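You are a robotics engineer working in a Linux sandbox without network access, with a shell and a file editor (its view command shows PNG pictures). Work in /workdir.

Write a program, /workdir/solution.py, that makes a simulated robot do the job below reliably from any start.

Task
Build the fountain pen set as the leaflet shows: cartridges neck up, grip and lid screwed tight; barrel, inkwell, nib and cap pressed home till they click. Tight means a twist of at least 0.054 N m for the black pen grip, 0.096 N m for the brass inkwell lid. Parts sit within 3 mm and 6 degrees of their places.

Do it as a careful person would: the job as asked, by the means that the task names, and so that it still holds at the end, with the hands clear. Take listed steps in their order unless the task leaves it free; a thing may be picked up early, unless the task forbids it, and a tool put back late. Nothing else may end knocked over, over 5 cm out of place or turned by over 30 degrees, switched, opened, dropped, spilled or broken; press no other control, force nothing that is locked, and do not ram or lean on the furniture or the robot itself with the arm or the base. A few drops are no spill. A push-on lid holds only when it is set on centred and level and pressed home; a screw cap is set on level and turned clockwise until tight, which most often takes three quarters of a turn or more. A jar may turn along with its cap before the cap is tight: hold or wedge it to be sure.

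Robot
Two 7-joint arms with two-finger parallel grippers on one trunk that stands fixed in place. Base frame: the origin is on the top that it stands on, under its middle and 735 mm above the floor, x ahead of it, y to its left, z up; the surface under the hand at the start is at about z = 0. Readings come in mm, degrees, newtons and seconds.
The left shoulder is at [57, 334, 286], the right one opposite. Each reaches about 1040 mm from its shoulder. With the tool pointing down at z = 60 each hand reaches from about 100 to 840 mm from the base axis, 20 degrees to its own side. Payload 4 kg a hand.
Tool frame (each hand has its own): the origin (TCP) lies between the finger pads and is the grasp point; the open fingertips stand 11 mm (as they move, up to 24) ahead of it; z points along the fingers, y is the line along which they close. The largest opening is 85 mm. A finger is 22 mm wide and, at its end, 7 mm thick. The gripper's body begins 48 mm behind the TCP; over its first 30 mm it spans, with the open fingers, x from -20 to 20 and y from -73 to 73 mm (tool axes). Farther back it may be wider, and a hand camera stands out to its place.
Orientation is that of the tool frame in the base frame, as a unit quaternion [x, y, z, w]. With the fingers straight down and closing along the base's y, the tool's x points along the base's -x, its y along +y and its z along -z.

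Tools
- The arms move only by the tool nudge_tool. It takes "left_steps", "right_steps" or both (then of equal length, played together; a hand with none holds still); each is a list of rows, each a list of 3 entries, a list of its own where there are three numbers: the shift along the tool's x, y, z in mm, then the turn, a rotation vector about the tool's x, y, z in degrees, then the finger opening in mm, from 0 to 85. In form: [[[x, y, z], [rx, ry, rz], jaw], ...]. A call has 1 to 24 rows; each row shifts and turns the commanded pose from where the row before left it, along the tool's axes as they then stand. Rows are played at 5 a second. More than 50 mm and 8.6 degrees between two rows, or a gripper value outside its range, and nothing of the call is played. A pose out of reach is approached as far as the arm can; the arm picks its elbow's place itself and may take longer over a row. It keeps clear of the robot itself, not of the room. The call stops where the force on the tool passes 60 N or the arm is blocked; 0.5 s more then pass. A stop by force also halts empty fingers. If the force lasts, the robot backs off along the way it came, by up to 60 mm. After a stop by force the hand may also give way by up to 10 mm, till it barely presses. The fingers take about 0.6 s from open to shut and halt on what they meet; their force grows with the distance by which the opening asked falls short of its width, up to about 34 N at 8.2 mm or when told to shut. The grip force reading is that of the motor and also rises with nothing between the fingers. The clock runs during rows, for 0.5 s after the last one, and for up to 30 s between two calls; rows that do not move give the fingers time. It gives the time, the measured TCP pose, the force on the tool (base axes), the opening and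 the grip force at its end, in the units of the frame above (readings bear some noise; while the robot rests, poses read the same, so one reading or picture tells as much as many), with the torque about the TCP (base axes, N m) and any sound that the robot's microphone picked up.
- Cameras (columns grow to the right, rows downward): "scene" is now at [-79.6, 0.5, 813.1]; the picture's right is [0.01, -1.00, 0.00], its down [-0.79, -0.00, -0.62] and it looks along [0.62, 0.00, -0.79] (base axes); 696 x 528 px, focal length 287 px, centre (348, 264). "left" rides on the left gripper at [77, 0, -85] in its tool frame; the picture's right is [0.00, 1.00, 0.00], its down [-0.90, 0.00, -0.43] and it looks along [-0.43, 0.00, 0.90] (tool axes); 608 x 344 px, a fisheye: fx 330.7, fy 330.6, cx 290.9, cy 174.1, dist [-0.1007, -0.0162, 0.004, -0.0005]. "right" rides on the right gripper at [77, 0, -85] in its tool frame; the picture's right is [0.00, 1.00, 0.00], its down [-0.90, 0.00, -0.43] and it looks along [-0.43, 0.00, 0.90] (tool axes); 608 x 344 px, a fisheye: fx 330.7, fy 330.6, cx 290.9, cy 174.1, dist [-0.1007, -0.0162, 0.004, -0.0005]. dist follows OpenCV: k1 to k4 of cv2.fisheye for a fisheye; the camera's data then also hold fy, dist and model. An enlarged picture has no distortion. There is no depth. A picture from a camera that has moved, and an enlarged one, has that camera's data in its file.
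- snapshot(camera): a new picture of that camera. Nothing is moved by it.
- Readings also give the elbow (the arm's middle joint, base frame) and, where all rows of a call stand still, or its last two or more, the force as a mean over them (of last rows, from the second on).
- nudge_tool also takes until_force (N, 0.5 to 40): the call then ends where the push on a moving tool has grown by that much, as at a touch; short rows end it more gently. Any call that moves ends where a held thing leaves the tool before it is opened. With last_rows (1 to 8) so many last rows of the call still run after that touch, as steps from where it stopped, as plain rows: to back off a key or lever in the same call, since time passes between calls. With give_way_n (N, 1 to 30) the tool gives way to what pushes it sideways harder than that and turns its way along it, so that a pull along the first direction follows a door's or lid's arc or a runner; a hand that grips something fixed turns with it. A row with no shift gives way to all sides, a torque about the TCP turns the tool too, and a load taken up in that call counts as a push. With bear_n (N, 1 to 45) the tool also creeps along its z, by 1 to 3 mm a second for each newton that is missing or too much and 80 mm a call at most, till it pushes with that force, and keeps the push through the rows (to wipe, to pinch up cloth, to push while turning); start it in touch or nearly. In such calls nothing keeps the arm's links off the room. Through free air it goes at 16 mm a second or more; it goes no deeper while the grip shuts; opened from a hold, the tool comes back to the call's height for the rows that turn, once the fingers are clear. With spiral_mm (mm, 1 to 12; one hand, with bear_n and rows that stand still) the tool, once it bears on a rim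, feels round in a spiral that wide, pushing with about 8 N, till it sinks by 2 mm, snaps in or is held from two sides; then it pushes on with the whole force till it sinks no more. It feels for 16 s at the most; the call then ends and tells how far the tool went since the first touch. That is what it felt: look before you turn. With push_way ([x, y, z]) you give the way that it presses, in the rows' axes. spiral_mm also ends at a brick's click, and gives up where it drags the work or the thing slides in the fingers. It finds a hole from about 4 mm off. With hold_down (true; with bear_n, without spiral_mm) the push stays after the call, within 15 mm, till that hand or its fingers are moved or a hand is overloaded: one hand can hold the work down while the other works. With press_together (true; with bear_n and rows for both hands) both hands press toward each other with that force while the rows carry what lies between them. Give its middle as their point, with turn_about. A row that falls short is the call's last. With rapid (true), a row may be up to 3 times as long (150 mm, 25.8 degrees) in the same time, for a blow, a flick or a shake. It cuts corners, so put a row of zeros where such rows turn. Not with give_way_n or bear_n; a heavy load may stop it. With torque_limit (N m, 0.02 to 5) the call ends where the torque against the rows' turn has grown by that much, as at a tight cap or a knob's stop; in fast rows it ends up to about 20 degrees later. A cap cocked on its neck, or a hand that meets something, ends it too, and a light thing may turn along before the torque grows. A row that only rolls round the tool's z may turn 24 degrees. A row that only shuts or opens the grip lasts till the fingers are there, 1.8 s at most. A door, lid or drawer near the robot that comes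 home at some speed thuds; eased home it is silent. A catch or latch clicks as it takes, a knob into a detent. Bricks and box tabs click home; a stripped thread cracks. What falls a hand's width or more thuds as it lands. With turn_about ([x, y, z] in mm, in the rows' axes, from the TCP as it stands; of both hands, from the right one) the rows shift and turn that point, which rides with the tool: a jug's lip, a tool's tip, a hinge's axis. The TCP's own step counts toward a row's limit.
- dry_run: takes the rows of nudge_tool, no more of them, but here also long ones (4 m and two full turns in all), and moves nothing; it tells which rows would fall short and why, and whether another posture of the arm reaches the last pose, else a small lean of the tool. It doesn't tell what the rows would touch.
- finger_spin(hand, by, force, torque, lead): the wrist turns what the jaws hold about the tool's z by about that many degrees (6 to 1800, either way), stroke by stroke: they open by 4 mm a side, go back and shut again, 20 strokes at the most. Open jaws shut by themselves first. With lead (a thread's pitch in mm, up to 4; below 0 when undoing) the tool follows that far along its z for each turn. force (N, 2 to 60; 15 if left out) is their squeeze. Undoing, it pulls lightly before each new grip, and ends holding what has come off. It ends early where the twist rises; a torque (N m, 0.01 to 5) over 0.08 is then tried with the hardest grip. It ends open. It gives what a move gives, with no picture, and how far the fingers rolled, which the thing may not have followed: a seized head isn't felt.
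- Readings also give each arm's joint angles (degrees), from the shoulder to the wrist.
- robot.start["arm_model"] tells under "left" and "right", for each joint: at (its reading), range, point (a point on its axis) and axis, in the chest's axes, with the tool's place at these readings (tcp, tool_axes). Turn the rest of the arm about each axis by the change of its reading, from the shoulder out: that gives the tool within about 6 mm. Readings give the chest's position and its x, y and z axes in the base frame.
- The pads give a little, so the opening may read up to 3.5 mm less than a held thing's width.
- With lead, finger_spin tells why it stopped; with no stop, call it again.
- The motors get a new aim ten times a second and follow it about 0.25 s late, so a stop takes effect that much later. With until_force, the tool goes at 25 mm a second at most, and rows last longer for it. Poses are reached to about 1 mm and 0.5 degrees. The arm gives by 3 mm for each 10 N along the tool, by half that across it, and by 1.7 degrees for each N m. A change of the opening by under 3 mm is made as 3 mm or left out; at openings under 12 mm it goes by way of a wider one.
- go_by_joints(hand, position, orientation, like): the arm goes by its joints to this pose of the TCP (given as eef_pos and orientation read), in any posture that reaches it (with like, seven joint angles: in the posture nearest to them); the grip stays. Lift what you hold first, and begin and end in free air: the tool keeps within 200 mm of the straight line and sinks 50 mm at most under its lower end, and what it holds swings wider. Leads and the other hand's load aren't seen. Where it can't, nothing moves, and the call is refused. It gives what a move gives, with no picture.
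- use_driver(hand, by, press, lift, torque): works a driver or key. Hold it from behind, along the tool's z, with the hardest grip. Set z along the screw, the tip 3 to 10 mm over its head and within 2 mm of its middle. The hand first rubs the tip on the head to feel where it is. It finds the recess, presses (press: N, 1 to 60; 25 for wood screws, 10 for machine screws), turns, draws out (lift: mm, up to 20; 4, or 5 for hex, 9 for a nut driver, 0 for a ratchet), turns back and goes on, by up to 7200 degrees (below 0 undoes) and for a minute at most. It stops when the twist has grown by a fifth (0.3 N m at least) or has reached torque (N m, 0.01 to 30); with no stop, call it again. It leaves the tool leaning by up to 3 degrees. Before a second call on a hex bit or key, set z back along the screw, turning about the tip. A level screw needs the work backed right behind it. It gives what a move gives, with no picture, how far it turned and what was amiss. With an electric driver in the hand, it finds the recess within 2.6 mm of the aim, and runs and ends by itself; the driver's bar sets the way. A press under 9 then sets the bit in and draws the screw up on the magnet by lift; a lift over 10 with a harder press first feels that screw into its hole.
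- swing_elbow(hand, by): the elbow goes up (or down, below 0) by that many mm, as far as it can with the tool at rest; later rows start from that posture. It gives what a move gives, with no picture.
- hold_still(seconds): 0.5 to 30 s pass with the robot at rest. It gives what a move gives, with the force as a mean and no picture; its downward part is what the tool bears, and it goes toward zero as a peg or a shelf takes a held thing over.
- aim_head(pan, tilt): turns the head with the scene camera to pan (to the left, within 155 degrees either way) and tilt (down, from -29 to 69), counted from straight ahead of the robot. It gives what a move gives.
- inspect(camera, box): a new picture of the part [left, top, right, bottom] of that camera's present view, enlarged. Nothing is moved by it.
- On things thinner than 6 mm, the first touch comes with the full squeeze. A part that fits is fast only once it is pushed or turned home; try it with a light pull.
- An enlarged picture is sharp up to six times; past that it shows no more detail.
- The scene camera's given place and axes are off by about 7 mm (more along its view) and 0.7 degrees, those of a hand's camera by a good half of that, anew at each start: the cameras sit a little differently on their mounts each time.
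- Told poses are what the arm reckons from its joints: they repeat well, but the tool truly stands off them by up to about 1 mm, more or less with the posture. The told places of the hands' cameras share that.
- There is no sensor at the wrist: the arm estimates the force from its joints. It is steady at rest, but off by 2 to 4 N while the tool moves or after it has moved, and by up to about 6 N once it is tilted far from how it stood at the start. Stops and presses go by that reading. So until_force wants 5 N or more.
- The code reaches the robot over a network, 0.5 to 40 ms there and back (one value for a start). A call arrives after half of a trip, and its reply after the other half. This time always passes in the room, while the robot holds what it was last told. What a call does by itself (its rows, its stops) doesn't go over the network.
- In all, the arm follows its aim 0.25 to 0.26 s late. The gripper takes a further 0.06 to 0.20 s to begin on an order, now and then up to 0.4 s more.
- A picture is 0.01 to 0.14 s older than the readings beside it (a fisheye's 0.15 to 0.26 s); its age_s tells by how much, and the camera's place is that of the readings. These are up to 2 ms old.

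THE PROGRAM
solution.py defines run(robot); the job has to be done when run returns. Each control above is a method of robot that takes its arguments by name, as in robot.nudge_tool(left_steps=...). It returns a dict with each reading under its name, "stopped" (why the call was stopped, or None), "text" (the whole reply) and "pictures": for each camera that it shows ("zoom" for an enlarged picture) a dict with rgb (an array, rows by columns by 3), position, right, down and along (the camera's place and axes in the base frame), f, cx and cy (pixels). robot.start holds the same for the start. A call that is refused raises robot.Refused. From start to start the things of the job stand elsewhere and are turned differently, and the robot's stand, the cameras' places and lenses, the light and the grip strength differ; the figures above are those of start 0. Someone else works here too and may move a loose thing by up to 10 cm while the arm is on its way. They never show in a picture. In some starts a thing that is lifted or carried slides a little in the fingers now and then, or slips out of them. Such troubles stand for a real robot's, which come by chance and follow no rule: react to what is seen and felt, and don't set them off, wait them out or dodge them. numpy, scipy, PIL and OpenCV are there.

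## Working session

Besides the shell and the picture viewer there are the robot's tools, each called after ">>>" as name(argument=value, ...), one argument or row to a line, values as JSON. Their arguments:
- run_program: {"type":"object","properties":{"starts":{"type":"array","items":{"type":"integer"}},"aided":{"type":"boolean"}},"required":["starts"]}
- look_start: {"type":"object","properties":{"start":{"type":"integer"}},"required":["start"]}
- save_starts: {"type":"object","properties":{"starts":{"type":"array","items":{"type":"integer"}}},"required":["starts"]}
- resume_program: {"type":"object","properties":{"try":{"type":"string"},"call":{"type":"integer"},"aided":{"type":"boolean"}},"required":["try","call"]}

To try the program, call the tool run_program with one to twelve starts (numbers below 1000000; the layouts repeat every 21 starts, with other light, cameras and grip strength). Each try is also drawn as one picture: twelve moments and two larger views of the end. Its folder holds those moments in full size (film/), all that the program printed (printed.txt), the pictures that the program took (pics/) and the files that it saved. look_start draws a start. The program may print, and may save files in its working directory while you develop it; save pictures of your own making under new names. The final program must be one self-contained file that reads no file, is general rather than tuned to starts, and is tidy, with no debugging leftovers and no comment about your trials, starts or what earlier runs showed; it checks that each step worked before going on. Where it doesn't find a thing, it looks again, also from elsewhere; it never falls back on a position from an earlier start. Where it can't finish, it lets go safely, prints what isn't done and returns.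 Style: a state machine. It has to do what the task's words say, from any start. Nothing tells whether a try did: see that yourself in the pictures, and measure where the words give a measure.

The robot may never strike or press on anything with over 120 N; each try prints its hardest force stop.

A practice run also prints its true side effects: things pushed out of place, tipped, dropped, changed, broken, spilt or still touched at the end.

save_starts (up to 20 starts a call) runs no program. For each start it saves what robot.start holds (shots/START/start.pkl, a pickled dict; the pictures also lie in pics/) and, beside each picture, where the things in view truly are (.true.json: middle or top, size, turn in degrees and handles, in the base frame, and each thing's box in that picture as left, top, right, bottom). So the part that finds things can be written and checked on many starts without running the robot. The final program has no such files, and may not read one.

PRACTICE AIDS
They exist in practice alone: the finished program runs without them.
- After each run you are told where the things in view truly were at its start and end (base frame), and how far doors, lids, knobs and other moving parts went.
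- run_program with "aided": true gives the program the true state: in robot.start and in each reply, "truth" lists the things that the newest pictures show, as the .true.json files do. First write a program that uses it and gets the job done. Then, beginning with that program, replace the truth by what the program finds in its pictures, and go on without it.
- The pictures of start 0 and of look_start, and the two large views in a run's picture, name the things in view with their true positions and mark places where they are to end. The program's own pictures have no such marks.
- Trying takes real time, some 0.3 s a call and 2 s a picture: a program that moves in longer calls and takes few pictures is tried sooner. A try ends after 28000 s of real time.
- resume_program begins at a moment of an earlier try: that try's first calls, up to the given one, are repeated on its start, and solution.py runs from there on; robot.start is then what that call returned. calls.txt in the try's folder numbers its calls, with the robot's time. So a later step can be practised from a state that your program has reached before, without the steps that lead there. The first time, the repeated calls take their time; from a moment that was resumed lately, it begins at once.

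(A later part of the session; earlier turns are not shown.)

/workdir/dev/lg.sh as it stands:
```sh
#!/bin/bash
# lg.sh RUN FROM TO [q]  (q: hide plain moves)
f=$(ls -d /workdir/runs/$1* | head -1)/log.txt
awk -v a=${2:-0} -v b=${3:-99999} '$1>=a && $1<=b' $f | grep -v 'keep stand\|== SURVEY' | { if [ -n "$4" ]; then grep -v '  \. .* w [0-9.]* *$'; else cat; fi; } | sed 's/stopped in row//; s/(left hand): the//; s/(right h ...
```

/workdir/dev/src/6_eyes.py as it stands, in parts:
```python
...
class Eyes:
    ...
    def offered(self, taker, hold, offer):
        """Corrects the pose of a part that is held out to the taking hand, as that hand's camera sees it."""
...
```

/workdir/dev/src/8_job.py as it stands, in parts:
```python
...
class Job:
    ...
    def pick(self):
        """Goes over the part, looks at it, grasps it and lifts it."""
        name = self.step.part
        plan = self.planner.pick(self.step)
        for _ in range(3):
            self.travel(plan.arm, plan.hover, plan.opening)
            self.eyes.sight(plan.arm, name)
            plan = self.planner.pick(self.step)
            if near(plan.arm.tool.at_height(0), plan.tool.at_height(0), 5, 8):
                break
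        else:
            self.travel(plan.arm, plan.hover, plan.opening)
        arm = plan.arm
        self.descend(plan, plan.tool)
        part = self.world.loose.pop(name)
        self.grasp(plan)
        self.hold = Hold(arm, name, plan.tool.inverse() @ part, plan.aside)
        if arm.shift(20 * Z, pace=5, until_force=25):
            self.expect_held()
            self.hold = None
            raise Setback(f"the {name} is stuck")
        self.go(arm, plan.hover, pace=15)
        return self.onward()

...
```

View /workdir/runs/032_start7/film.png

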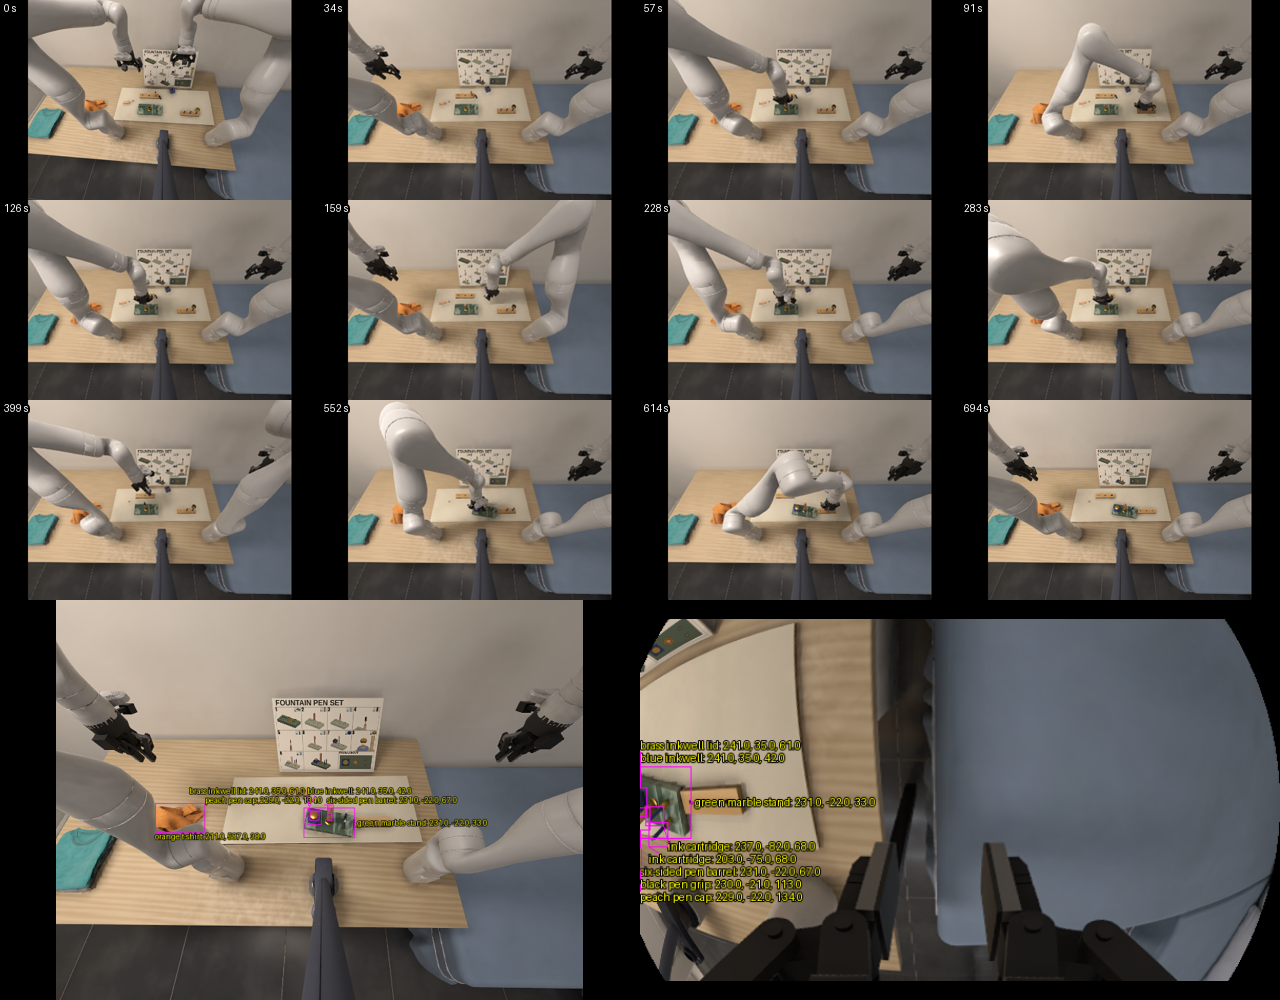

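```bash
cd /workdir && grep -n "== \|SETBACK" runs/032_start7/log.txt | awk '{printf "%s %s %s %s %s| ", $2,$3,$5,$6,$7}' | sed 's/SURVEY[^|]*|//g' | cut -c1-1500; echo; awk '$2>=395 && $2<=520' runs/032_start7/log.txt | sed 's/stopped in row//; s/ \+/ /g; s/until_force/uf/; s/ \. nudge//; s/force on the tool changed.*as mu[a-z]*/TOUCH/' | cut -c1-175
```

```text
0 0 ORIENT barrel | 15 29  21 34 PICK barrel | 28 54 INSERT barrel | 43 71 CHECK barrel | 46 73  50 78 PICK cartridge 1| 57 93 INSERT cartridge 1| 72 112 PUSH cartridge 1| 91 131 CHECK cartridge 1| 94 134  97 138 PICK grip | 104 152 SET_DOWN grip | 109 159  112 164 PICK grip | 119 177 HAND_OVER grip | 131 199 INSERT grip | 138 210 SCREW grip | 175 298 SQUARE grip | 180 302 CHECK grip | 183 306  188 313 PICK nib | 195 326 INSERT nib | 204 338 CHECK nib | 207 340  211 347 PICK cap | 219 364 HAND_OVER cap | 237 394 INSERT cap | 251 419 CHECK cap | 254 423  257 428 PICK inkwell | 264 440 INSERT inkwell | 270 448 SETBACK the stand| 270 448 RECOVER inkwell | 270 448  273 455 INSERT inkwell | 289 480 CHECK inkwell | 292 482  296 488 PICK lid | 304 505 INSERT lid | 311 516 SCREW lid | 359 594 CHECK lid | 362 597  365 602 PICK cartridge 2| 374 618 INSERT cartridge 2| 391 640 CHECK cartridge 2| 394 642  397 648 PICK cartridge 3| 406 666 INSERT cartridge 3| 418 684 CHECK cartridge 3| 421 687 FINISH  | 

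 238 399 l 24 [283.9 90.5 212.3] F [-0.3 -1.3 -0.5] w 16.7 
 239 402 l 13 [245.1 117.8 215. ] F [-1.8 -1.3 -1.7] w 16.0 
 241 404 in_hand cap 0.52 moved [-1.2 -0.1 -0. ] [ 0.5 -0.9 -0. ] err [-1. -0.6 0.9] tilt 1/1 yaw -89.3/-104.0 seen yaw -104.5
 241 404 keep stand 0.71 [244.7 118.2 9. ] err [-0.3 -0.8 0. ] tilt 0/0 yaw -89.6/-89.0
 241 404 host off stand [0.1 0. 0. ] [-0.5 0.2 0.6]
 242 406 l 2 [244. 117.1 203.6] F [-2.5 -1.5 -2.1] w 16.0 
 243 411 l 24 {'uf': 7.0} [244.2 118.9 156.3] F [-1.5 -2.6 1.1] w 16.0 
 244 412 l 3 {'uf': 7.0} [244.3 118.6 154.2] F [-1.2 -0.9 1.4] w 16.0 3 (left hand): the TOUCH 
 244 412 feel_in True foot 99.1
 245 413 l 2 [244.4 118.2 154. ] F [-1.5 0.4 9.5] w 16.0 
 246 414 l 2 [244.9 118. 153.8] F [-1.8 0.3 17.9] w 16.0 
 247 415 l 2 [244.9 117. 153.3] F [-2.9 0.5 24.9] w 16.0 
 248 416 l 2 [244.8 117.4 152.3] F [-2.8 1.6 30.3] w 16.0 ['heard: snap']
 249 417 l 1 [244.6 118.3 152.7] F [-1.3 -1.8 3. ] w 16.0 
 249 417 press True goal 152.1 idle -1.6
 250 418 l 3 [244.7 119.3 150.6] F [-1.5 -0.5 0.3] w 24.3 
 251 419 l 4 [244.7 118.6 200.8] F [ 0.1 0.1 -1.1] w 24.3 
 251 419 == CHECK cap
 252 422 l 12 [244.6 119.3 199.2] F [-0.2 -1.2 0.2] w 30.4 
 254 423 keep stand 0.64 [244.6 117.9 9. ] err [-0.4 -1.1 0. ] tilt 0/0 yaw -88.9/-89.0
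 254 423 host off stand [-1.5 0. -0. ] [0. 0. 0.]
 254 423 seated cap proud -4.6 err [-1.3 0.9 -4.6] tilt 1/1 yaw -88.9/-104.0
 254 423 == SURVEY inkwell
 255 428 l 13 [330.2 540.9 299.2] F [-0.4 -1.8 -1.6] w 30.4 
 257 428 == PICK inkwell
 257 428 plan pick right at [430.8 -47.7 46.5] swing 68 lean 8 cost 2.5 open 58
 258 433 r 16 [429.4 -47.5 88.7] F [-2. -1.8 -0.8] w 58.5 
 260 434 keep inkwell 0.86 [430.8 -50.1 9. ] err [0.8 0.9 0. ] tilt 0/0 yaw 20.8/21.0
 260 434 plan pick right at [429.7 -47.2 46.5] swing 68 lean 8 cost 1.8 open 58
 261 437 r 9 {'uf': 12.0} [429.5 -48.9 46.5] F [-1.1 -1. -0.5] w 58.5 
 262 438 r 3 [429.6 -48.9 46.7] F [-1.1 -1.3 -0.2] w 42.2 
 263 440 r 4 {'uf': 25} [428.9 -48.5 67.4] F [-0.8 -1.6 -3. ] w 42.2 
 264 440 r 2 [430.1 -47.5 88.7] F [-1.1 -1.2 -2.2] w 42.2 
 264 440 == INSERT inkwell
 265 444 r 17 [242.2 179.3 83.1] F [-0.1 -0.7 -2.1] w 42.2 
 267 445 in_hand inkwell 0.83 moved [ 0.3 -0.2 5.9] [ 0.1 -1.1 0. ] err [ 0. 0.3 -1.6] tilt 1/0 yaw 1.4/1.0 
 267 445 keep stand 0.52 [245.7 120.5 9. ] err [0.7 1.5 0. ] tilt 0/0 yaw -89.3/-89.0
 267 445 host off stand [ 0. -0. -0.] [0. 0. 0.]
 268 447 r 1 [244.6 180.6 89.3] F [ 0. -2.1 -3.6] w 42.2 
 270 448 in_hand inkwell 0.84 moved [ 0. -0. -0.1] [ 0. -0.1 0.1] err [ 1. 0.9 -1. ] tilt 0/0 yaw 0.5/1.0 
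 270 448 keep stand 0.49 [245.1 120.4 9. ] err [0.1 1.4 0. ] tilt 0/0 yaw -89.2/-89.0
 270 448 !! SETBACK the stand is no longer where it was
 270 448 == RECOVER inkwell
 270 448 == SURVEY inkwell
 271 455 r 22 [ 330.9 -540.3 301.3] F [-0.3 -0.8 -2.8] w 42.2 
 273 455 keep stand 0.71 [232.6 -22.1 9. ] err [ 0.6 -0.1 0. ] tilt 0/0 yaw -100.8/-101.0
 273 455 == INSERT inkwell
 274 461 r 21 [244.3 36.8 86.5] F [-0.9 -0.9 0. ] w 42.2 
 276 462 in_hand inkwell 0.83 moved [1.9 0. 7.9] [-0. 1.8 -0. ] err [ 0.8 0.5 -1.3] tilt 2/2 yaw -10.6/-11.0 
 276 462 keep stand 0.52 [232.4 -21.3 9. ] err [0.4 0.7 0. ] tilt 0/0 yaw -100.6/-101.0
 276 462 host off stand [-0. 0. -0.] [0. 0. 0.]
 277 465 r 2 [242.6 38. 97.6] F [-1.2 -0.8 -2. ] w 42.2 
 279 466 in_hand inkwell 0.82 moved [-0.1 -0. 0. ] [ 0.1 -0.1 0. ] err [ 0.7 0.9 -0.9] tilt 0/1 yaw -10.7/-11.0 
 279 466 keep stand 0.50 [232.1 -21.2 9. ] err [0.1 0.8 0. ] tilt 0/0 yaw -100.7/-101.0
 279 466 host off stand [-0. 0. -0.] [0. 0. 0.]
 280 468 r 3 [242.7 36.9 84.8] F [-1.1 -0.9 -0.6] w 42.2 
 281 469 r 7 {'uf': 7.0} [243.6 37.5 79.8] F [-1.2 -0.6 0.3] w 42.2 6 (right hand): the TOUCH 
 282 472 r 3 {'bear_n': 10, 'spiral_mm': 3} [243.3 37.9 73.6] F [-0.1 -0.5 0.1] w 42.2 3 (right hand): it sank and bears again, or is held fro 
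 282 472 feel_in True foot 13.3
 283 473 r 2 [243.4 37.9 73.5] F [-0.8 -1.6 6.5] w 42.2 
 284 474 r 2 [243.4 38. 73.4] F [-1.6 -3.1 13.1] w 42.2 
 285 475 r 2 [243.5 38.1 73.3] F [-2. -3.8 17.4] w 42.2 
 286 476 r 2 [243. 37.5 72.4] F [-3.2 -5.6 24.2] w 42.2 ['heard: snap']
 287 477 r 1 [243. 37.5 72.4] F [-0.9 -1.4 5.7] w 42.2 
 287 477 press True goal 73.3 idle -2.0
 288 479 r 3 [243. 37.5 72.3] F [ 0.4 0.5 -1.4] w 50.5 
 289 480 r 2 [243.1 37.7 98.8] F [ 0.7 0.1 -2.4] w 50.5 
 289 480 == CHECK inkwell
 290 481 r 2 [242.8 35.6 102.1] F [-0.2 0.1 -1.4] w 30.4 
 292 482 keep stand 0.60 [232.9 -21.3 9. ] err [0.9 0.7 0. ] tilt 0/0 yaw -100.4/-101.0
 292 482 host off stand [-0. 0. -0.] [0. 0. 0.]
 292 482 seated inkwell proud -0.3 err [ 0.4 0.8 -0.3] tilt 1/0 yaw -100.4/-11.0
 292 482 == SURVEY lid
 293 488 r 20 [ 326.5 -542.2 297.4] F [ 0.5 0.6 -2. ] w 30.4 
 294 488 r 1 [ 329.2 -539.5 300.8] F [ 0.2 -0.9 -2.7] w 30.4 
 296 488 == PICK lid
 296 488 plan pick left at [ 273.1 -255.3 36. ] swing 55 lean 0 cost 1.9 open 48
 297 497 l 24 [ 271.6 -254.8 89.6] F [ 0.5 -1.4 -1. ] w 48.3 
 298 497 l 1 [ 271.9 -255.8 76.4] F [-0.6 -1.2 -0.1] w 48.3 
 300 498 keep lid 0.82 [ 271.8 -256.7 9.1] err [-0.2 -0.7 -0.4] tilt 0/0 yaw 0.0/159.0
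 300 498 plan pick left at [ 271.8 -256.7 36. ] swing 55 lean 0 cost 1.2 open 48
 301 501 l 9 {'uf': 12.0} [ 271.6 -255.9 35.6] F [-1.2 -0.1 -0.2] w 48.3 
 302 503 l 3 [ 271.7 -256.1 35.8] F [-1.4 0.3 -0.4] w 31.9 
 303 504 l 4 {'uf': 25} [ 271.4 -256.5 55.9] F [-0.5 -0.4 -1.7] w 31.9 
 304 505 l 2 [ 271.8 -256. 76.4] F [-0.9 0.4 -1.2] w 31.9 
 304 505 == INSERT lid
 305 509 l 16 [243.4 35.8 105.3] F [-1.5 0.4 1. ] w 31.9 
 307 510 in_hand lid 0.69 moved [ 0.7 -0.1 -2. ] [0.3 1.5 0. ] err [ 1.2 -2. 0.9] tilt 1/1 yaw -40.5/119.0 
 307 510 keep stand 0.57 [232.7 -23.7 9. ] err [ 0.7 -1.7 0. ] tilt 0/0 yaw -99.9/-101.0
 307 510 host off stand [-0.5 0.3 -0. ] [-0. 0.1 -0.5]
 308 512 l 3 [243.2 34.1 90.8] F [-0.7 -0.7 0.4] w 31.9 
 309 514 l 5 {'uf': 7.0} [243.2 33.8 84.7] F [-1.3 -0.5 1.1] w 31.9 5 (left hand): the TOUCH 
 309 514 feel_in True foot 50.8
 310 515 l 3 [243.2 33.9 84.6] F [-1.5 -0.3 0.8] w 39.9 
 311 516 l 2 [243.2 33.9 112.7] F [-0.5 -1.1 -0.8] w 39.9 
 311 516 == SCREW lid
 311 516 plan strokes 45.0 left at [242.7 33.4 80.9] swing -42 lean 0 cost 3.9 open 42
 312 518 l 6 [242.7 33.3 112.8] F [-1.7 -0.1 -0.6] w 43.3 
 314 519 keep stand 0.50 [230.7 -23.2 9. ] err [-1.3 -1.2 0. ] tilt 0/0 yaw -102.1/-101.0
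 314 519 host off stand [-1.6 -0.2 -0. ] [ 0.5 -0.9 0.1]
 314 519 seated lid proud 3.8 err [-0.1 0.2 -0.7] tilt 1/0 yaw -102.0/121.0
```

```bash
cd /workdir && cat > dev/st.sh <<'E'
#!/bin/bash
# st.sh RUN : states and setbacks
f=$(ls -d /workdir/runs/$1* | head -1)/log.txt
grep "== \|SETBACK" $f | grep -v SURVEY | sed 's/== //; s/cartridge /c/; s/!! SETBACK/!!/' | awk '{$2=""; printf "%s|", $0}' | sed 's/  */ /g'; echo; tail -1 $f
E
chmod +x dev/st.sh; dev/st.sh 032_start1; dev/lg.sh 032_start1 355 440 | grep -v "plan pick" | cut -c1-150; grep -h "cap.*yaw\|barrel_turn" runs/032_start[17]/log.txt | cut -c1-170
```

```text
0 ORIENT barrel|21 PICK barrel|29 INSERT barrel|47 CHECK barrel|53 PICK c1|60 INSERT c1|72 PUSH c1|83 CHECK c1|89 PICK grip|96 HAND_OVER grip|107 INSERT grip|117 SCREW grip|154 SQUARE grip|159 CHECK grip|166 PICK nib|173 INSERT nib|184 CHECK nib|191 PICK cap|202 HAND_OVER cap|219 INSERT cap|234 CHECK cap|241 PICK inkwell|248 INSERT inkwell|264 CHECK inkwell|272 PICK lid|279 INSERT lid|289 SCREW lid|335 CHECK lid|342 PICK c2|350 INSERT c2|351 !! the c2 slipped out of the fingers|351 RECOVER c2|356 PICK c2|369 HAND_OVER c2|382 INSERT c2|383 !! the c2 slipped out of the fingers|383 RECOVER c2|388 PICK c2|395 SET_DOWN c2|403 PICK c2|411 HAND_OVER c2|424 INSERT c2|439 CHECK c2|445 PICK c3|453 INSERT c3|467 CHECK c3|470 FINISH|
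 471   799 END cpu 62
 356 597 keep cartridge 2 0.80 [ 249.1 -183. 12.6] err [ 4.4 1.5 -6.4] tilt 90/103 yaw 87.9/152.0
 356 597 == PICK cartridge 2
 357 602 r 14 [ 249.9 -161.4 74.6] F [ 1.5 -0.7 0.4] w 23.6 
 359 603 keep cartridge 2 0.82 [ 242.5 -183.1 12.6] err [ 1.1 1.1 -6.4] tilt 90/103 yaw 82.8/152.0
 360 607 r 13 [ 331.1 -540.9 299.3] F [ 2.2 0.8 -1.6] w 23.6 
 361 612 l 24 [ 248.2 -162.3 101. ] F [ 1.5 0.1 -0.2] w 18.1 
 362 613 l 1 [ 248.5 -162.3 73.5] F [-0.6 1.1 -0.6] w 18.1 
 363 614 l 1 [ 244.8 -162. 73.2] F [-1. -0.5 -1.2] w 18.1 
 365 615 keep cartridge 2 0.86 [ 241.7 -185.5 12.6] err [ 0.8 -1.4 -6.4] tilt 90/103 yaw 81.9/152.0
 366 618 l 8 {'uf': 12.0} [ 244.2 -164. 34.6] F [-0.2 0.4 -0.6] w 22.8 
 367 619 l 3 [ 244.2 -164. 34.5] F [-0.1 0.4 -0.6] w 7.2 
 368 621 l 4 {'uf': 25} [ 244. -164.7 55. ] F [ 1. 2. -1.5] w 7.2 
 369 622 l 2 [ 244.9 -164.2 73.9] F [ 0.5 1.5 -1.5] w 7.2 
 369 622 == HAND_OVER cartridge 2
 369 622 plan pass [350. 0. 130.] right at [350. -44.5 143.7] swing 1 lean 45 cost 3.2 open 23
 370 627 l 24 [328.9 -32.7 117.8] F [-1.3 0.3 -3.4] w 7.2 
 371 629 l 6 [349.5 -0.2 129.3] F [-1.1 -0.8 -4.1] w 7.2 
 373 630 in_hand cartridge 2 0.48 moved [ 0. -0.1 0.2] [-0. -0.5 0. ] err [-0.4 -3.9 -5.4] tilt 44/57 yaw -90.4/38.0 
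 373 630 plan pass [349.8 -0.6 128.9] right at [349.6 -44.8 142.9] swing 1 lean 44 cost 3.2 open 23
 374 634 r 14 [353.1 -81.2 181.5] F [-0.9 -0.8 -1.8] w 23.6 
 375 635 r 1 [349.1 -80.1 178.6] F [ 0.1 -1.3 -1.6] w 23.6 
 377 636 offered cartridge 2 moved [0. 0. 0.] [0. 0. 0.] err [-0.4 -3.9 -5.4] tilt 44/57 yaw -90.4/38.0
 377 636 plan pass [349.8 -0.6 128.9] right at [349.6 -44.8 142.9] swing 1 lean 44 cost 2.9 open 23
 378 640 r 11 {'uf': 12.0} [347.5 -45.4 143.2] F [-0.3 -0.9 -0.6] w 23.6 
 379 641 r 3 [346.2 -43. 146.1] F [-1.4 3.6 6. ] w 7.6 
 380 644 l 3 [349.5 -2.8 125.5] F [ 0. -0.9 -2.2] w 22.8 
 381 645 l 4 [349.5 42.6 172.9] F [-0.1 -1.2 -2.7] w 22.8 
 382 649 l 17 [331.3 539.8 300.5] F [-0.5 1.4 -3. ] w 22.8 
 382 649 == INSERT cartridge 2
 383 650 r 13 [309.4 -2.6 136.2] F [ 0.6 -0.5 -0.7] w 0.0 7 held thing left the tool; the comma 
 383 650 !! SETBACK the cartridge 2 slipped out of the fingers
 383 650 == RECOVER cartridge 2
 384 652 r 3 [309.1 -2.6 136.1] F [ 0.4 -0.4 -0.6] w 0.0 
 385 654 r 3 {'uf': 25} [309.1 -19.6 178. ] F [ 1. -1.7 -0.5] w 0.0 
 386 658 r 16 [ 330.5 -539.9 299.9] F [ 0.4 0.7 -1.1] w 0.0 
 388 658 keep cartridge 2 0.84 [301.6 -7.7 12.6] err [ 2.2 4.2 -0.4] tilt 90/90 yaw 49.7/139.0
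 388 658 == PICK cartridge 2
 389 664 r 18 [326. 21. 75.1] F [ 0.3 -0.5 1.4] w 22.8 
 391 664 keep cartridge 2 0.78 [300.5 -10.8 12.6] err [ 1.2 1. -0.4] tilt 90/90 yaw 49.5/139.0
 392 668 r 10 {'uf': 12.0} [324.5 16.1 33.8] F [ 0.6 -0.9 0.2] w 12.7 
 393 669 r 3 [324.4 16. 33.7] F [ 0.5 -0.9 0.2] w 7.2 
 394 670 r 4 {'uf': 25} [324.1 15.8 54.7] F [-1. -1.3 -0.3] w 7.2 
 395 671 r 2 [323.9 16.7 73.7] F [ 1.6 -0.2 -0.7] w 7.2 
 395 671 == SET_DOWN cartridge 2
 396 673 r 4 [285.8 -89.9 123.8] F [-1. 0.2 -0.3] w 7.2 
 397 675 r 9 [286.7 -90.3 42. ] F [ 0.6 -1.2 0. ] w 7.2 
 398 677 r 5 {'uf': 7.0} [287.3 -90.5 33.7] F [ 0.2 -2. 3.4] w 7.2 
 399 678 r 3 [287.1 -90.1 33. ] F [ 0.3 -0.4 0.4] w 22.8 
 400 680 r 6 [286.3 -90.6 122.3] F [ 1.1 -0.4 0.3] w 22.8 
 401 683 r 14 [ 330.8 -540. 299.2] F [ 0.4 -0.8 -0.1] w 22.8 
 403 683 keep cartridge 2 0.82 [ 263.5 -114.3 12.6] err [ 1.4 2.4 -0.4] tilt 90/90 yaw 47.0/137.0
 403 683 == PICK cartridge 2
 404 689 r 15 [ 279.7 -100.2 71.8] F [ 0.7 0.1 -0.1] w 22.8 
 405 691 r 1 [277.5 -99.2 73.9] F [ 0.8 0.4 -0.4] w 22.8 
 407 692 keep cartridge 2 0.81 [ 262.8 -115.6 12.6] err [ 0.9 1. -0.4] tilt 90/90 yaw 46.6/137.0
 408 695 r 9 {'uf': 12.0} [ 276.1 -100.8 34.5] F [ 0. -0.6 1.4] w 22.8 
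 409 697 r 3 [ 276.1 -100.8 34.4] F [ 0.1 -0.7 1.6] w 7.6 
 410 698 r 4 {'uf': 25} [ 275.8 -100.6 54.7] F [ 1.2 -0.6 1.3] w 7.2 
 411 699 r 2 [ 277.4 -100.5 74.3] F [1.3 0.3 0.5] w 7.2 
 411 699 == HAND_OVER cartridge 2
 411 699 plan pass [350. 0. 130.] left at [350. 44.5 143.7] swing -1 lean 45 cost 2.8 open 23
 412 702 r 12 [349.9 0.3 130. ] F [-0.4 -0.7 -0.8] w 7.2 
 414 703 in_hand cartridge 2 0.71 moved [ 0.1 -0.1 0.5] [ 0. 1.2 -0. ] err [0.8 0.9 0.5] tilt 44/45 yaw 89.6/148.0 
 414 703 plan pass [350.7 0.6 129.7] left at [350.9 44.6 144.1] swing -1 lean 44 cost 2.8 open 23
 415 707 l 14 [351. 79.5 180.8] F [-0.8 -1.1 -1.8] w 22.8 
 417 708 offered cartridge 2 moved [-1.1 -0.1 -1.3] [ 0. -1.3 0.5] err [ 1. -0.3 0.1] tilt 45/45 yaw 89.0/148.0
 417 708 plan pass [350.7 0.6 129.7] left at [351.3 43.9 143.2] swing -2 lean 45 cost 2.5 open 23
 418 711 l 12 {'uf': 12.0} [351.4 44.4 143.3] F [-0.9 1.5 -2.6] w 22.8 
 419 713 l 3 [351.3 44.2 143.5] F [-1.1 0.5 -1.8] w 7.2 
 420 714 r 3 [349.9 0.4 130.5] F [-0.3 -0.4 -1. ] w 23.2 
 421 716 r 4 [350.4 -42.9 172.4] F [-0.3 -0.4 -0.9] w 23.2 
 422 720 r 17 [ 333. -539.5 300.9] F [0.1 0. 0.2] w 23.2 
 423 720 r 1 [ 330.3 -540.4 299.5] F [0.5 0.1 0.1] w 23.2 
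 424 722 . swing r 0 {'by': 32.89999999999998} [ 330.4 -540.4 299.6] F [ 1.2 -0.5 0.4] w 23.2 
 424 722 == INSERT cartridge 2
 425 725 l 10 [270.3 41.1 128.6] F [ 0.3 0.4 -1.9] w 7.2 
 427 726 in_hand cartridge 2 0.47 moved [ 0.1 -0.7 -0. ] [0.7 0.1 0. ] err [ 0.4 -0.3 -1.3] tilt 1/1 yaw 57.6/104.0 
 427 726 host off stand [ 0. -0. -0.] [0. 0. 0.]
 428 727 l 1 [269.1 37.8 129.7] F [ 0.2 1.8 -2.2] w 7.2 
 430 728 in_hand cartridge 2 0.48 moved [-0.2 -0.1 -0. ] [ 0.1 -0.1 0. ] err [ 0.2 -0.2 -1.4] tilt 0/1 yaw 58.1/105.0 
 430 728 host off stand [ 0. 0. -0.] [0. 0. 0.]
 431 730 l 3 [269.3 37. 116.9] F [ 0.9 1.8 -1.2] w 7.2 
 432 732 l 13 {'uf': 7.0} [269.1 36.9 114.3] F [0.6 2.6 0. ] w 7.2 5 TOUCH 
 433 742 l 3 {'bear_n': 10, 'spiral_mm': 3} [265.1 38.5 92.5] F [0.4 0.1 1. ] w 7.2 3 (left hand): it sank and bears again, or is held from 
 433 742 feel_in True foot 21.4
 434 743 l 2 [265.1 38.6 92.5] F [-0.3 1. 7.8] w 7.2 
 435 744 l 2 [265.2 38.6 92.5] F [-1. 2.3 15.2] w 7.2 
 436 744 l 2 [265.3 38.5 92.5] F [-1.6 2.9 20. ] w 7.2 
 437 745 l 1 [265.2 38.6 92.5] F [-0.4 1.2 7.8] w 7.2 
 437 745 press True goal 93.1 idle -2.2
 438 747 l 3 [265.2 38.7 92.5] F [0.9 0.2 0.3] w 16.0 
 439 748 l 4 [264.6 37.7 141.9] F [ 0. -0.4 -2.1] w 16.0 
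 439 748 == CHECK cartridge 2
 440 750 l 1 [270.1 37.4 144.2] F [ 0.1 0. -2.8] w 30.0 
  21    34   keep cap 0.60 [287.2 250.2  17.2] err [1.8 8.9 0.2] tilt 90/90 yaw 139.0/-131.0
  89   134   keep cap 0.63 [283.1 245.   17.2] err [1.7 8.7 0.2] tilt 90/90 yaw 139.1/-131.0
 159   283   barrel_turn -2.1 err [ 1.2 -0.6 -0. ] tilt 0/0 yaw -78.6/-139.0
 195   338   keep cap 0.70 [283.  237.7  17.2] err [1.5 1.3 0.2] tilt 90/90 yaw 139.2/-131.0
 198   340   keep cap 0.70 [282.8 237.8  17.2] err [1.4 1.5 0.2] tilt 90/90 yaw 138.9/-131.0
 205   352   in_hand cap 0.58 moved [ 0.1 -0.3  0. ] [0.  0.3 0. ] err [1.3 0.4 0.1] tilt 45/45 yaw 85.0/145.0 seen yaw 84.6
 208   358   offered cap moved [-0.  -0.5  0.3] [41.  -0.3 -0.4] err [0.7 0.7 0.8] tilt 45/45 yaw 137.3/145.0
 211   361   offered cap moved [ 0.3 -0.3  0.2] [ 8.7 -0.2  0.1] err [ 0.5  1.1 -0.2] tilt 45/45 yaw 90.3/145.0
 214   363   offered cap moved [ 0.  -0.  -0.4] [-5.2  0.  -0.1] err [0.4 0.8 0.1] tilt 45/45 yaw 90.4/145.0
 223   384   in_hand cap 0.48 moved [ 0.5 -0.   0. ] [0.2 0.6 0. ] err [-0.6 -0.7  0.7] tilt 0/0 yaw -76.7/-73.0 seen yaw -71.7
 226   386   in_hand cap 0.49 moved [-0.  -0.1  0. ] [ 0.2 -0.1  0. ] err [-0.8 -0.6  0.9] tilt 0/0 yaw -77.2/-73.0 seen yaw -72.2
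 237   402   seated cap proud -2.0 err [ 1.   0.9 -2. ] tilt 0/1 yaw -76.9/-74.0
  21    34   keep cap 0.65 [290.7 343.2  17.2] err [-0.3  0.7  0.2] tilt 90/90 yaw -79.4/10.0
  50    78   keep cap 0.64 [297.3 344.5  17.2] err [0.2 0.9 0.2] tilt 90/90 yaw -79.5/10.0
 180   302   barrel_turn -1.6 err [ 0.1 -1.3 -0. ] tilt 0/0 yaw -90.7/-91.0
 215   357   keep cap 0.85 [297.2 345.4  17.2] err [0.2 1.8 0.2] tilt 90/90 yaw -79.4/10.0
 223   372   in_hand cap 0.61 moved [-0.3 -0.3  0. ] [-0.1 -0.6  0. ] err [ 0.9 -0.8 -0.1] tilt 40/41 yaw 88.9/149.0 seen yaw 88.6
 226   378   offered cap moved [-0.7 -0.8 -1. ] [-44.    0.6  -5.9] err [ 1.9 -0.7  0.8] tilt 41/41 yaw 141.4/149.0
 229   380   offered cap moved [-0.2  0.1  0.1] [-9.5  0.8 -1.2] err [ 1.7 -0.2  0.6] tilt 42/41 yaw 150.7/149.0
 232   383   offered cap moved [-0.2 -0.3  0.1] [ 0.8  0.3 -0.3] err [1.9 0.1 0.6] tilt 42/41 yaw 150.3/149.0
 241   404   in_hand cap 0.52 moved [-1.2 -0.1 -0. ] [ 0.5 -0.9 -0. ] err [-1.  -0.6  0.9] tilt 1/1 yaw -89.3/-104.0 seen yaw -104.5
 254   423   seated cap proud -4.6 err [-1.3  0.9 -4.6] tilt 1/1 yaw -88.9/-104.0
```

```bash
cd /workdir
for r in 032_start1 032_start7; do grep "keep stand\|== INS\|== CHE\|== SCR\|spiral" runs/$r/log.txt | awk '/keep stand/{ s=$0; sub(/.*err /,"",s); sub(/tilt [0-9\/]* yaw/,"",s); printf "%s:%s%s ", $1,$5,s; next} /spiral/{printf "SPIRAL "; next} {printf "\n%s %s%s ",$4,$5,$6}' | sed 's/  */ /g'; echo; done | cut -c1-220
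```

```text
18:0.77[1.3 3.7 0. ] -76.8/-77.0 
INSERT barrel 32:0.81[ 1.1 -0.6 0. ] -76.7/-77.0 35:0.83[ 1. -0.8 0. ] -76.8/-77.0 
CHECK barrel 50:0.82[ 1.3 -0.7 0. ] -76.9/-77.0 53:0.73[1.4 3.6 0. ] -76.8/-77.0 
INSERT cartridge1 63:0.77[1.5 0.1 0. ] -76.8/-77.0 66:0.78[1.6 0. 0. ] -76.9/-77.0 75:0.75[ 1.5 -0.3 0. ] -77.1/-77.0 
CHECK cartridge1 86:0.71[ 1.4 -0.3 0. ] -77.0/-77.0 89:0.68[1.5 3.2 0. ] -76.8/-77.0 
INSERT grip 110:0.75[ 1.8 -1.5 0. ] -76.4/-77.0 113:0.75[ 1.7 -1.6 0. ] -76.6/-77.0 
SCREW grip 120:0.77[ 1.7 -1. 0. ] -76.7/-77.0 157:0.77[ 1.3 -1.7 0. ] -76.4/-77.0 159:0.76[ 1.2 -1.6 -0. ] -76.5/-77.0 
CHECK grip 162:0.76[ 1.2 -1.5 -0. ] -76.4/-77.0 166:0.70[ 1.4 3. -0. ] -76.8/-77.0 
INSERT nib 176:0.78[ 1.8 -0.6 -0. ] -77.4/-77.0 179:0.77[ 1.5 -0.5 -0. ] -77.4/-77.0 
CHECK nib 187:0.72[ 1.6 -0.4 -0. ] -77.6/-77.0 191:0.66[ 1.4 3.1 -0. ] -76.8/-77.0 
INSERT cap 223:0.70[ 0.1 -2.7 -0. ] -77.0/-77.0 226:0.70[ 0.2 -2.5 0. ] -77.1/-77.0 
CHECK cap 237:0.71[ 0.6 -2.7 0. ] -76.9/-77.0 241:0.67[1.4 2.9 0. ] -76.8/-77.0 
INSERT inkwell 251:0.52[0.9 0. 0. ] -76.9/-77.0 254:0.53[ 0.9 -0.1 0. ] -76.8/-77.0 SPIRAL 
CHECK inkwell 267:0.61[0.7 1.2 0. ] -76.4/-76.0 272:0.69[1.1 4.3 0. ] -76.5/-76.0 
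INSERT lid 282:0.59[0.5 0.9 0. ] -76.3/-76.0 285:0.60[0.6 1. 0. ] -76.2/-76.0 
SCREW lid 292:0.66[0.6 0.9 0. ] -76.5/-76.0 
CHECK lid 338:0.63[0.1 0.8 0. ] -77.2/-77.0 342:0.69[0.9 3.8 0. ] -77.2/-77.0 
INSERT cartridge2 
INSERT cartridge2 
INSERT cartridge2 427:0.56[-0.3 -0.4 0. ] -76.8/-77.0 430:0.56[-0.2 -0.6 0. ] -76.8/-77.0 SPIRAL 
CHECK cartridge2 442:0.61[ 1.8 -0.7 0. ] -78.9/-78.0 445:0.67[1.7 3.5 0. ] -78.2/-78.0 
INSERT cartridge3 456:0.64[ 0.5 -1.6 0. ] -78.1/-78.0 459:0.61[ 0.6 -1.6 0. ] -78.1/-78.0 
CHECK cartridge3 470:0.62[ 0.6 -1.8 0. ] -77.2/-78.0 
18:0.81[0.8 0.3 0. ] -89.3/-89.0 
INSERT barrel 31:0.78[ 0.1 -1.8 0. ] -89.1/-89.0 
CHECK barrel 46:0.78[ 0.1 -2. 0. ] -89.2/-89.0 
INSERT cartridge1 60:0.79[ 0.1 -2.2 0. ] -89.1/-89.0 75:0.77[-0. -1.5 -0. ] -89.1/-89.0 
CHECK cartridge1 94:0.73[ 0.2 -1.2 0. ] -89.0/-89.0 
INSERT grip 134:0.73[ 0.4 -1.1 0. ] -89.0/-89.0 
SCREW grip 141:0.76[ 0.3 -1.3 0. ] -89.0/-89.0 178:0.75[ 0.2 -1.3 0. ] -89.1/-89.0 180:0.74[ 0.1 -1.3 0. ] -89.1/-89.0 
CHECK grip 183:0.74[ 0.4 -1.2 0. ] -89.1/-89.0 
INSERT nib 198:0.78[-0.7 -1.1 0. ] -89.2/-89.0 
CHECK nib 207:0.71[-0.4 -1.3 0. ] -89.2/-89.0 
INSERT cap 241:0.71[-0.3 -0.8 0. ] -89.6/-89.0 
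CHECK cap 254:0.64[-0.4 -1.1 0. ] -88.9/-89.0 
INSERT inkwell 267:0.52[0.7 1.5 0. ] -89.3/-89.0 270:0.49[0.1 1.4 0. ] -89.2/-89.0 273:0.71[ 0.6 -0.1 0. ] -100.8/-101.0 
INSERT inkwell 276:0.52[0.4 0.7 0. ] -100.6/-101.0 279:0.50[0.1 0.8 0. ] -100.7/-101.0 SPIRAL 
CHECK inkwell 292:0.60[0.9 0.7 0. ] -100.4/-101.0 
INSERT lid 307:0.57[ 0.7 -1.7 0. ] -99.9/-101.0 
SCREW lid 314:0.50[-1.3 -1.2 0. ] -102.1/-101.0 
CHECK lid 362:0.61[ 1.3 -1.4 0. ] -99.5/-100.0 
INSERT cartridge2 377:0.52[-1. 2.3 0. ] -99.6/-100.0 380:0.57[-0.1 -1.2 0. ] -100.3/-100.0 383:0.55[ 0.2 -1.2 0. ] -100.3/-100.0 
CHECK cartridge2 394:0.65[-0.2 -0.6 0. ] -100.9/-100.0 
INSERT cartridge3 409:0.58[ 0.2 -0.2 0. ] -100.2/-100.0 
CHECK cartridge3 421:0.61[ 0.4 -0.3 0. ] -100.3/-100.0 
```

```bash
cd /workdir && grep -h "pop\|crack\|thud" runs/032_start*/log.txt | cut -c1-200; dev/lg.sh 032_start1 146 159 | cut -c1-150; dev/lg.sh 032_start1 322 335 | cut -c1-130; dev/lg.sh 032_start7 345 359 | cut -c1-130; grep -h "seated" runs/032_start*/log.txt | cut -c12-90
```

```text
 287   484    . nudge r 5 {'until_force': 7.0} [224.7 146.3  85.3] F [-0.5 -2.8  5.3] w 32.5  ['heard: pop']
 325   539    . nudge l 6  [243.4  35.   82.9] F [3.1 0.8 1.2] w 31.5  ['heard: pop']
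 146 238 l 3 [237.9 90.9 138.3] F [0.3 0.5 0. ] w 11.6 
 147 240 l 10 [237.6 91. 138. ] F [0.2 0. 1.6] w 11.6 
 148 242 l 3 [237.7 91.1 137.1] F [ 0.1 0.8 -1. ] w 22.0 
 149 244 l 8 [238.1 91. 136.6] F [ 0.6 2.1 -1.8] w 22.0 
 150 263 . finge l 0 {'by': 60.0, 'force': 25, 'torque': 0.07} [238. 91.3 137.8] F [-0.5 -0.4 0.3] w 18.8 the twist at the wrist rose to the torque as
 151 275 . finge l 0 {'by': 25, 'force': 25, 'torque': 0.07} [238. 91.1 137.6] F [ 0.7 1. -1.3] w 18.8 the twist at the wrist rose to the torque asked
 152 276 l 3 [238. 91.1 137.6] F [ 0.6 1.1 -1.3] w 22.0 
 153 277 l 3 [238. 91.1 137.6] F [ 0.7 1.1 -1.4] w 22.0 
 154 278 l 3 [237.5 91.5 168.8] F [ 0.4 0.8 -2.4] w 22.0 
 154 278 == SQUARE grip
 155 280 l 6 [238.7 90. 168.4] F [ 0.8 -0.1 -2. ] w 24.9 
 157 281 host off stand [-0.7 -0.3 0. ] [ 0.3 -0.3 -2.2]
 157 281 seated grip proud -0.6 err [ 1. -0.4 -1. ] tilt 0/0 yaw -78.6/-119.0
 159 283 host off stand [-0.1 -0. 0. ] [ 0.1 0. -1.1]
 159 283 barrel_turn -2.1 err [ 1.2 -0.6 -0. ] tilt 0/0 yaw -78.6/-139.0
 159 283 == CHECK grip
 322 540 r 5 [226.4 145.5 81.4] F [ 1.2 -1.9 0.3] w 42.0 
 323 542 r 3 [226.3 145.7 81.5] F [ 0.8 -2. 0.5] w 31.5 
 324 543 r 4 [225.7 145.3 81.3] F [ 0.7 -0.3 2.9] w 31.5 
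 325 544 r 3 [225.7 145.4 80.4] F [1.3 0.4 0.4] w 42.0 
 326 546 r 3 [226.1 145.5 81.6] F [ 1.2 -0.7 0.7] w 42.0 
 327 547 r 3 [226.3 145.9 81.4] F [3.4 0.2 0.7] w 32.5 
 328 554 r 24 {'torque_limit': 0.22} [225.7 145.4 81.1] F [0.7 0.2 1.2] w 32.5 24 torque grew by the amount asked; t 
 329 555 r 1 [225.8 145.3 81.1] F [1.2 0.3 0.9] w 32.5 
 330 556 r 8 {'torque_limit': 0.22} [225.7 145.4 81.1] F [-0.5 0.5 1.2] w 32.5 3 torque grew by the amount asked; th 
 331 556 r 1 [225.7 145.4 81.1] F [0.4 0.6 1.4] w 32.5 
 332 557 r 8 {'torque_limit': 0.22} [225.7 145.5 81.1] F [-0.6 0.8 2.3] w 32.5 3 torque grew by the amount asked; th 
 333 559 r 3 [225.5 145.4 80.7] F [-0.2 0.6 2.1] w 42.8 
 334 560 r 3 [225.5 145.5 80.8] F [-0.2 0.5 2.1] w 42.8 
 335 561 r 2 [225.5 145.3 111.3] F [1. 0.2 1.5] w 42.8 
 335 561 == CHECK lid
 345 572 l 4 [241.3 34.2 81.4] F [-2.6 -3.3 3.1] w 31.5 
 346 574 l 3 [241.2 34.2 81.3] F [-0.1 -1.4 0.3] w 42.2 
 347 575 l 3 [243.8 35.4 79.8] F [-0.7 -1.5 0.4] w 42.2 
 348 576 l 3 [241.6 34.3 79.8] F [-3.8 -5. -0.2] w 32.3 
 349 582 l 24 {'torque_limit': 0.22} [242. 35.6 79.4] F [-5.2 0. 0.8] w 32.3 
 350 584 l 6 {'torque_limit': 0.22} [242.6 36.1 79.5] F [-3.6 1.2 -0.4] w 31.9 
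 351 585 l 3 [244.2 35.7 79.6] F [-1.3 0.3 -0.3] w 42.6 
 352 586 l 3 [242. 35. 81.3] F [ 0.4 -1. 0.5] w 42.6 
 353 588 l 3 [242.1 34.6 81.3] F [-2. -1.5 1. ] w 31.5 
 354 589 l 24 {'torque_limit': 0.22} [242.1 34.5 81.3] F [-0.7 -0.8 -0.3] w 31.5 4 torque grew by the amount asked; the 
 355 590 l 1 [242.1 34.5 81.3] F [-0.1 -0.6 0.4] w 31.5 
 356 591 l 24 {'torque_limit': 0.22} [242.1 34.3 81. ] F [-0.4 -0.2 0.1] w 31.5 3 torque grew by the amount asked; the 
 357 592 l 3 [242.2 34.3 81. ] F [-0.3 0. -0.3] w 42.2 
 358 593 l 3 [242.2 34.3 81. ] F [-0.3 0. -0.3] w 42.2 
 359 594 l 3 [241.9 34.8 111.1] F [ 0.1 -1.5 -2. ] w 42.2 
 359 594 == CHECK lid
  seated barrel proud 0.2 err [ 1.3 -0.8  0.2] tilt 0/0 yaw -76.9/-136.0
  seated cartridge 1 proud 24.7 err [ 1.   0.7 -0.8] tilt 1/0 yaw -76.1/-92.0
  seated cartridge 1 proud 1.5 err [2.7 0.4 2. ] tilt 1/1 yaw -76.3/-92.0
  seated grip proud -0.1 err [ 0.6  0.2 -3.6] tilt 0/1 yaw -76.1/-120.0
  seated grip proud -0.6 err [ 1.  -0.4 -1. ] tilt 0/0 yaw -78.6/-119.0
  seated grip proud -0.5 err [ 1.1 -0.4 -1. ] tilt 0/0 yaw -77.9/-119.0
  seated nib proud -0.3 err [ 1.1  0.4 -0.3] tilt 1/0 yaw -77.8/-77.0
  seated cap proud -2.0 err [ 1.   0.9 -2. ] tilt 0/1 yaw -76.9/-74.0
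  seated inkwell proud -0.8 err [ 1.1  0.4 -0.8] tilt 0/0 yaw -76.4/14.0
  seated lid proud 3.3 err [ 1.8 -0.5 -1.2] tilt 2/0 yaw -76.6/172.0
  seated lid proud 0.9 err [ 0.6 -0.2  0.4] tilt 1/0 yaw -77.6/172.0
  seated cartridge 2 proud 2.0 err [ 2.  -0.7  1.5] tilt 1/0 yaw -78.9/105.0
  seated cartridge 3 proud 1.8 err [-0.3 -1.8  1.3] tilt 1/0 yaw -77.2/147.0
  seated barrel proud -1.5 err [ 0.1  1.  -1.5] tilt 1/0 yaw 5.7/-174.0
  seated cartridge 1 proud 27.4 err [ 1.2 -0.1  0.9] tilt 1/0 yaw 5.7/-85.0
  seated cartridge 1 None
  seated barrel proud 1.9 err [-0.1  0.8  1.9] tilt 1/1 yaw -48.9/-49.0
  seated cartridge 1 proud 29.6 err [ 1.5 -0.1  3.1] tilt 1/0 yaw -49.1/-94.0
  seated cartridge 1 None
  seated barrel proud 1.8 err [ 0.3 -1.   1.8] tilt 0/1 yaw -89.2/-89.0
  seated cartridge 1 proud 25.3 err [ 0.5 -1.5 -0.1] tilt 1/0 yaw -88.7/-89.0
  seated cartridge 1 proud 3.3 err [ 1.8 -1.4  3.8] tilt 1/1 yaw -89.0/-89.0
  seated grip proud -0.6 err [-0.9  0.3 -4.1] tilt 2/0 yaw -89.8/-118.0
  seated grip proud 0.4 err [ 1.1 -1.9 -0. ] tilt 1/0 yaw -90.6/-118.0
  seated grip proud 0.3 err [ 1.4 -1.8 -0.2] tilt 1/0 yaw -90.5/-118.0
  seated nib proud -0.4 err [ 0.  -1.2 -0.4] tilt 0/1 yaw -88.7/-89.0
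  seated cap proud -4.6 err [-1.3  0.9 -4.6] tilt 1/1 yaw -88.9/-104.0
  seated inkwell proud -0.3 err [ 0.4  0.8 -0.3] tilt 1/0 yaw -100.4/-11.0
  seated lid proud 3.8 err [-0.1  0.2 -0.7] tilt 1/0 yaw -102.0/121.0
  seated lid proud -0.3 err [ 0.7 -0.2 -0.8] tilt 1/0 yaw -100.2/120.0
  seated cartridge 2 proud 2.6 err [ 0.7 -1.9  2.1] tilt 2/0 yaw -100.9/-160.0
  seated cartridge 3 proud 2.9 err [ 0.  -1.5  2.3] tilt 1/0 yaw -100.2/125.0
```

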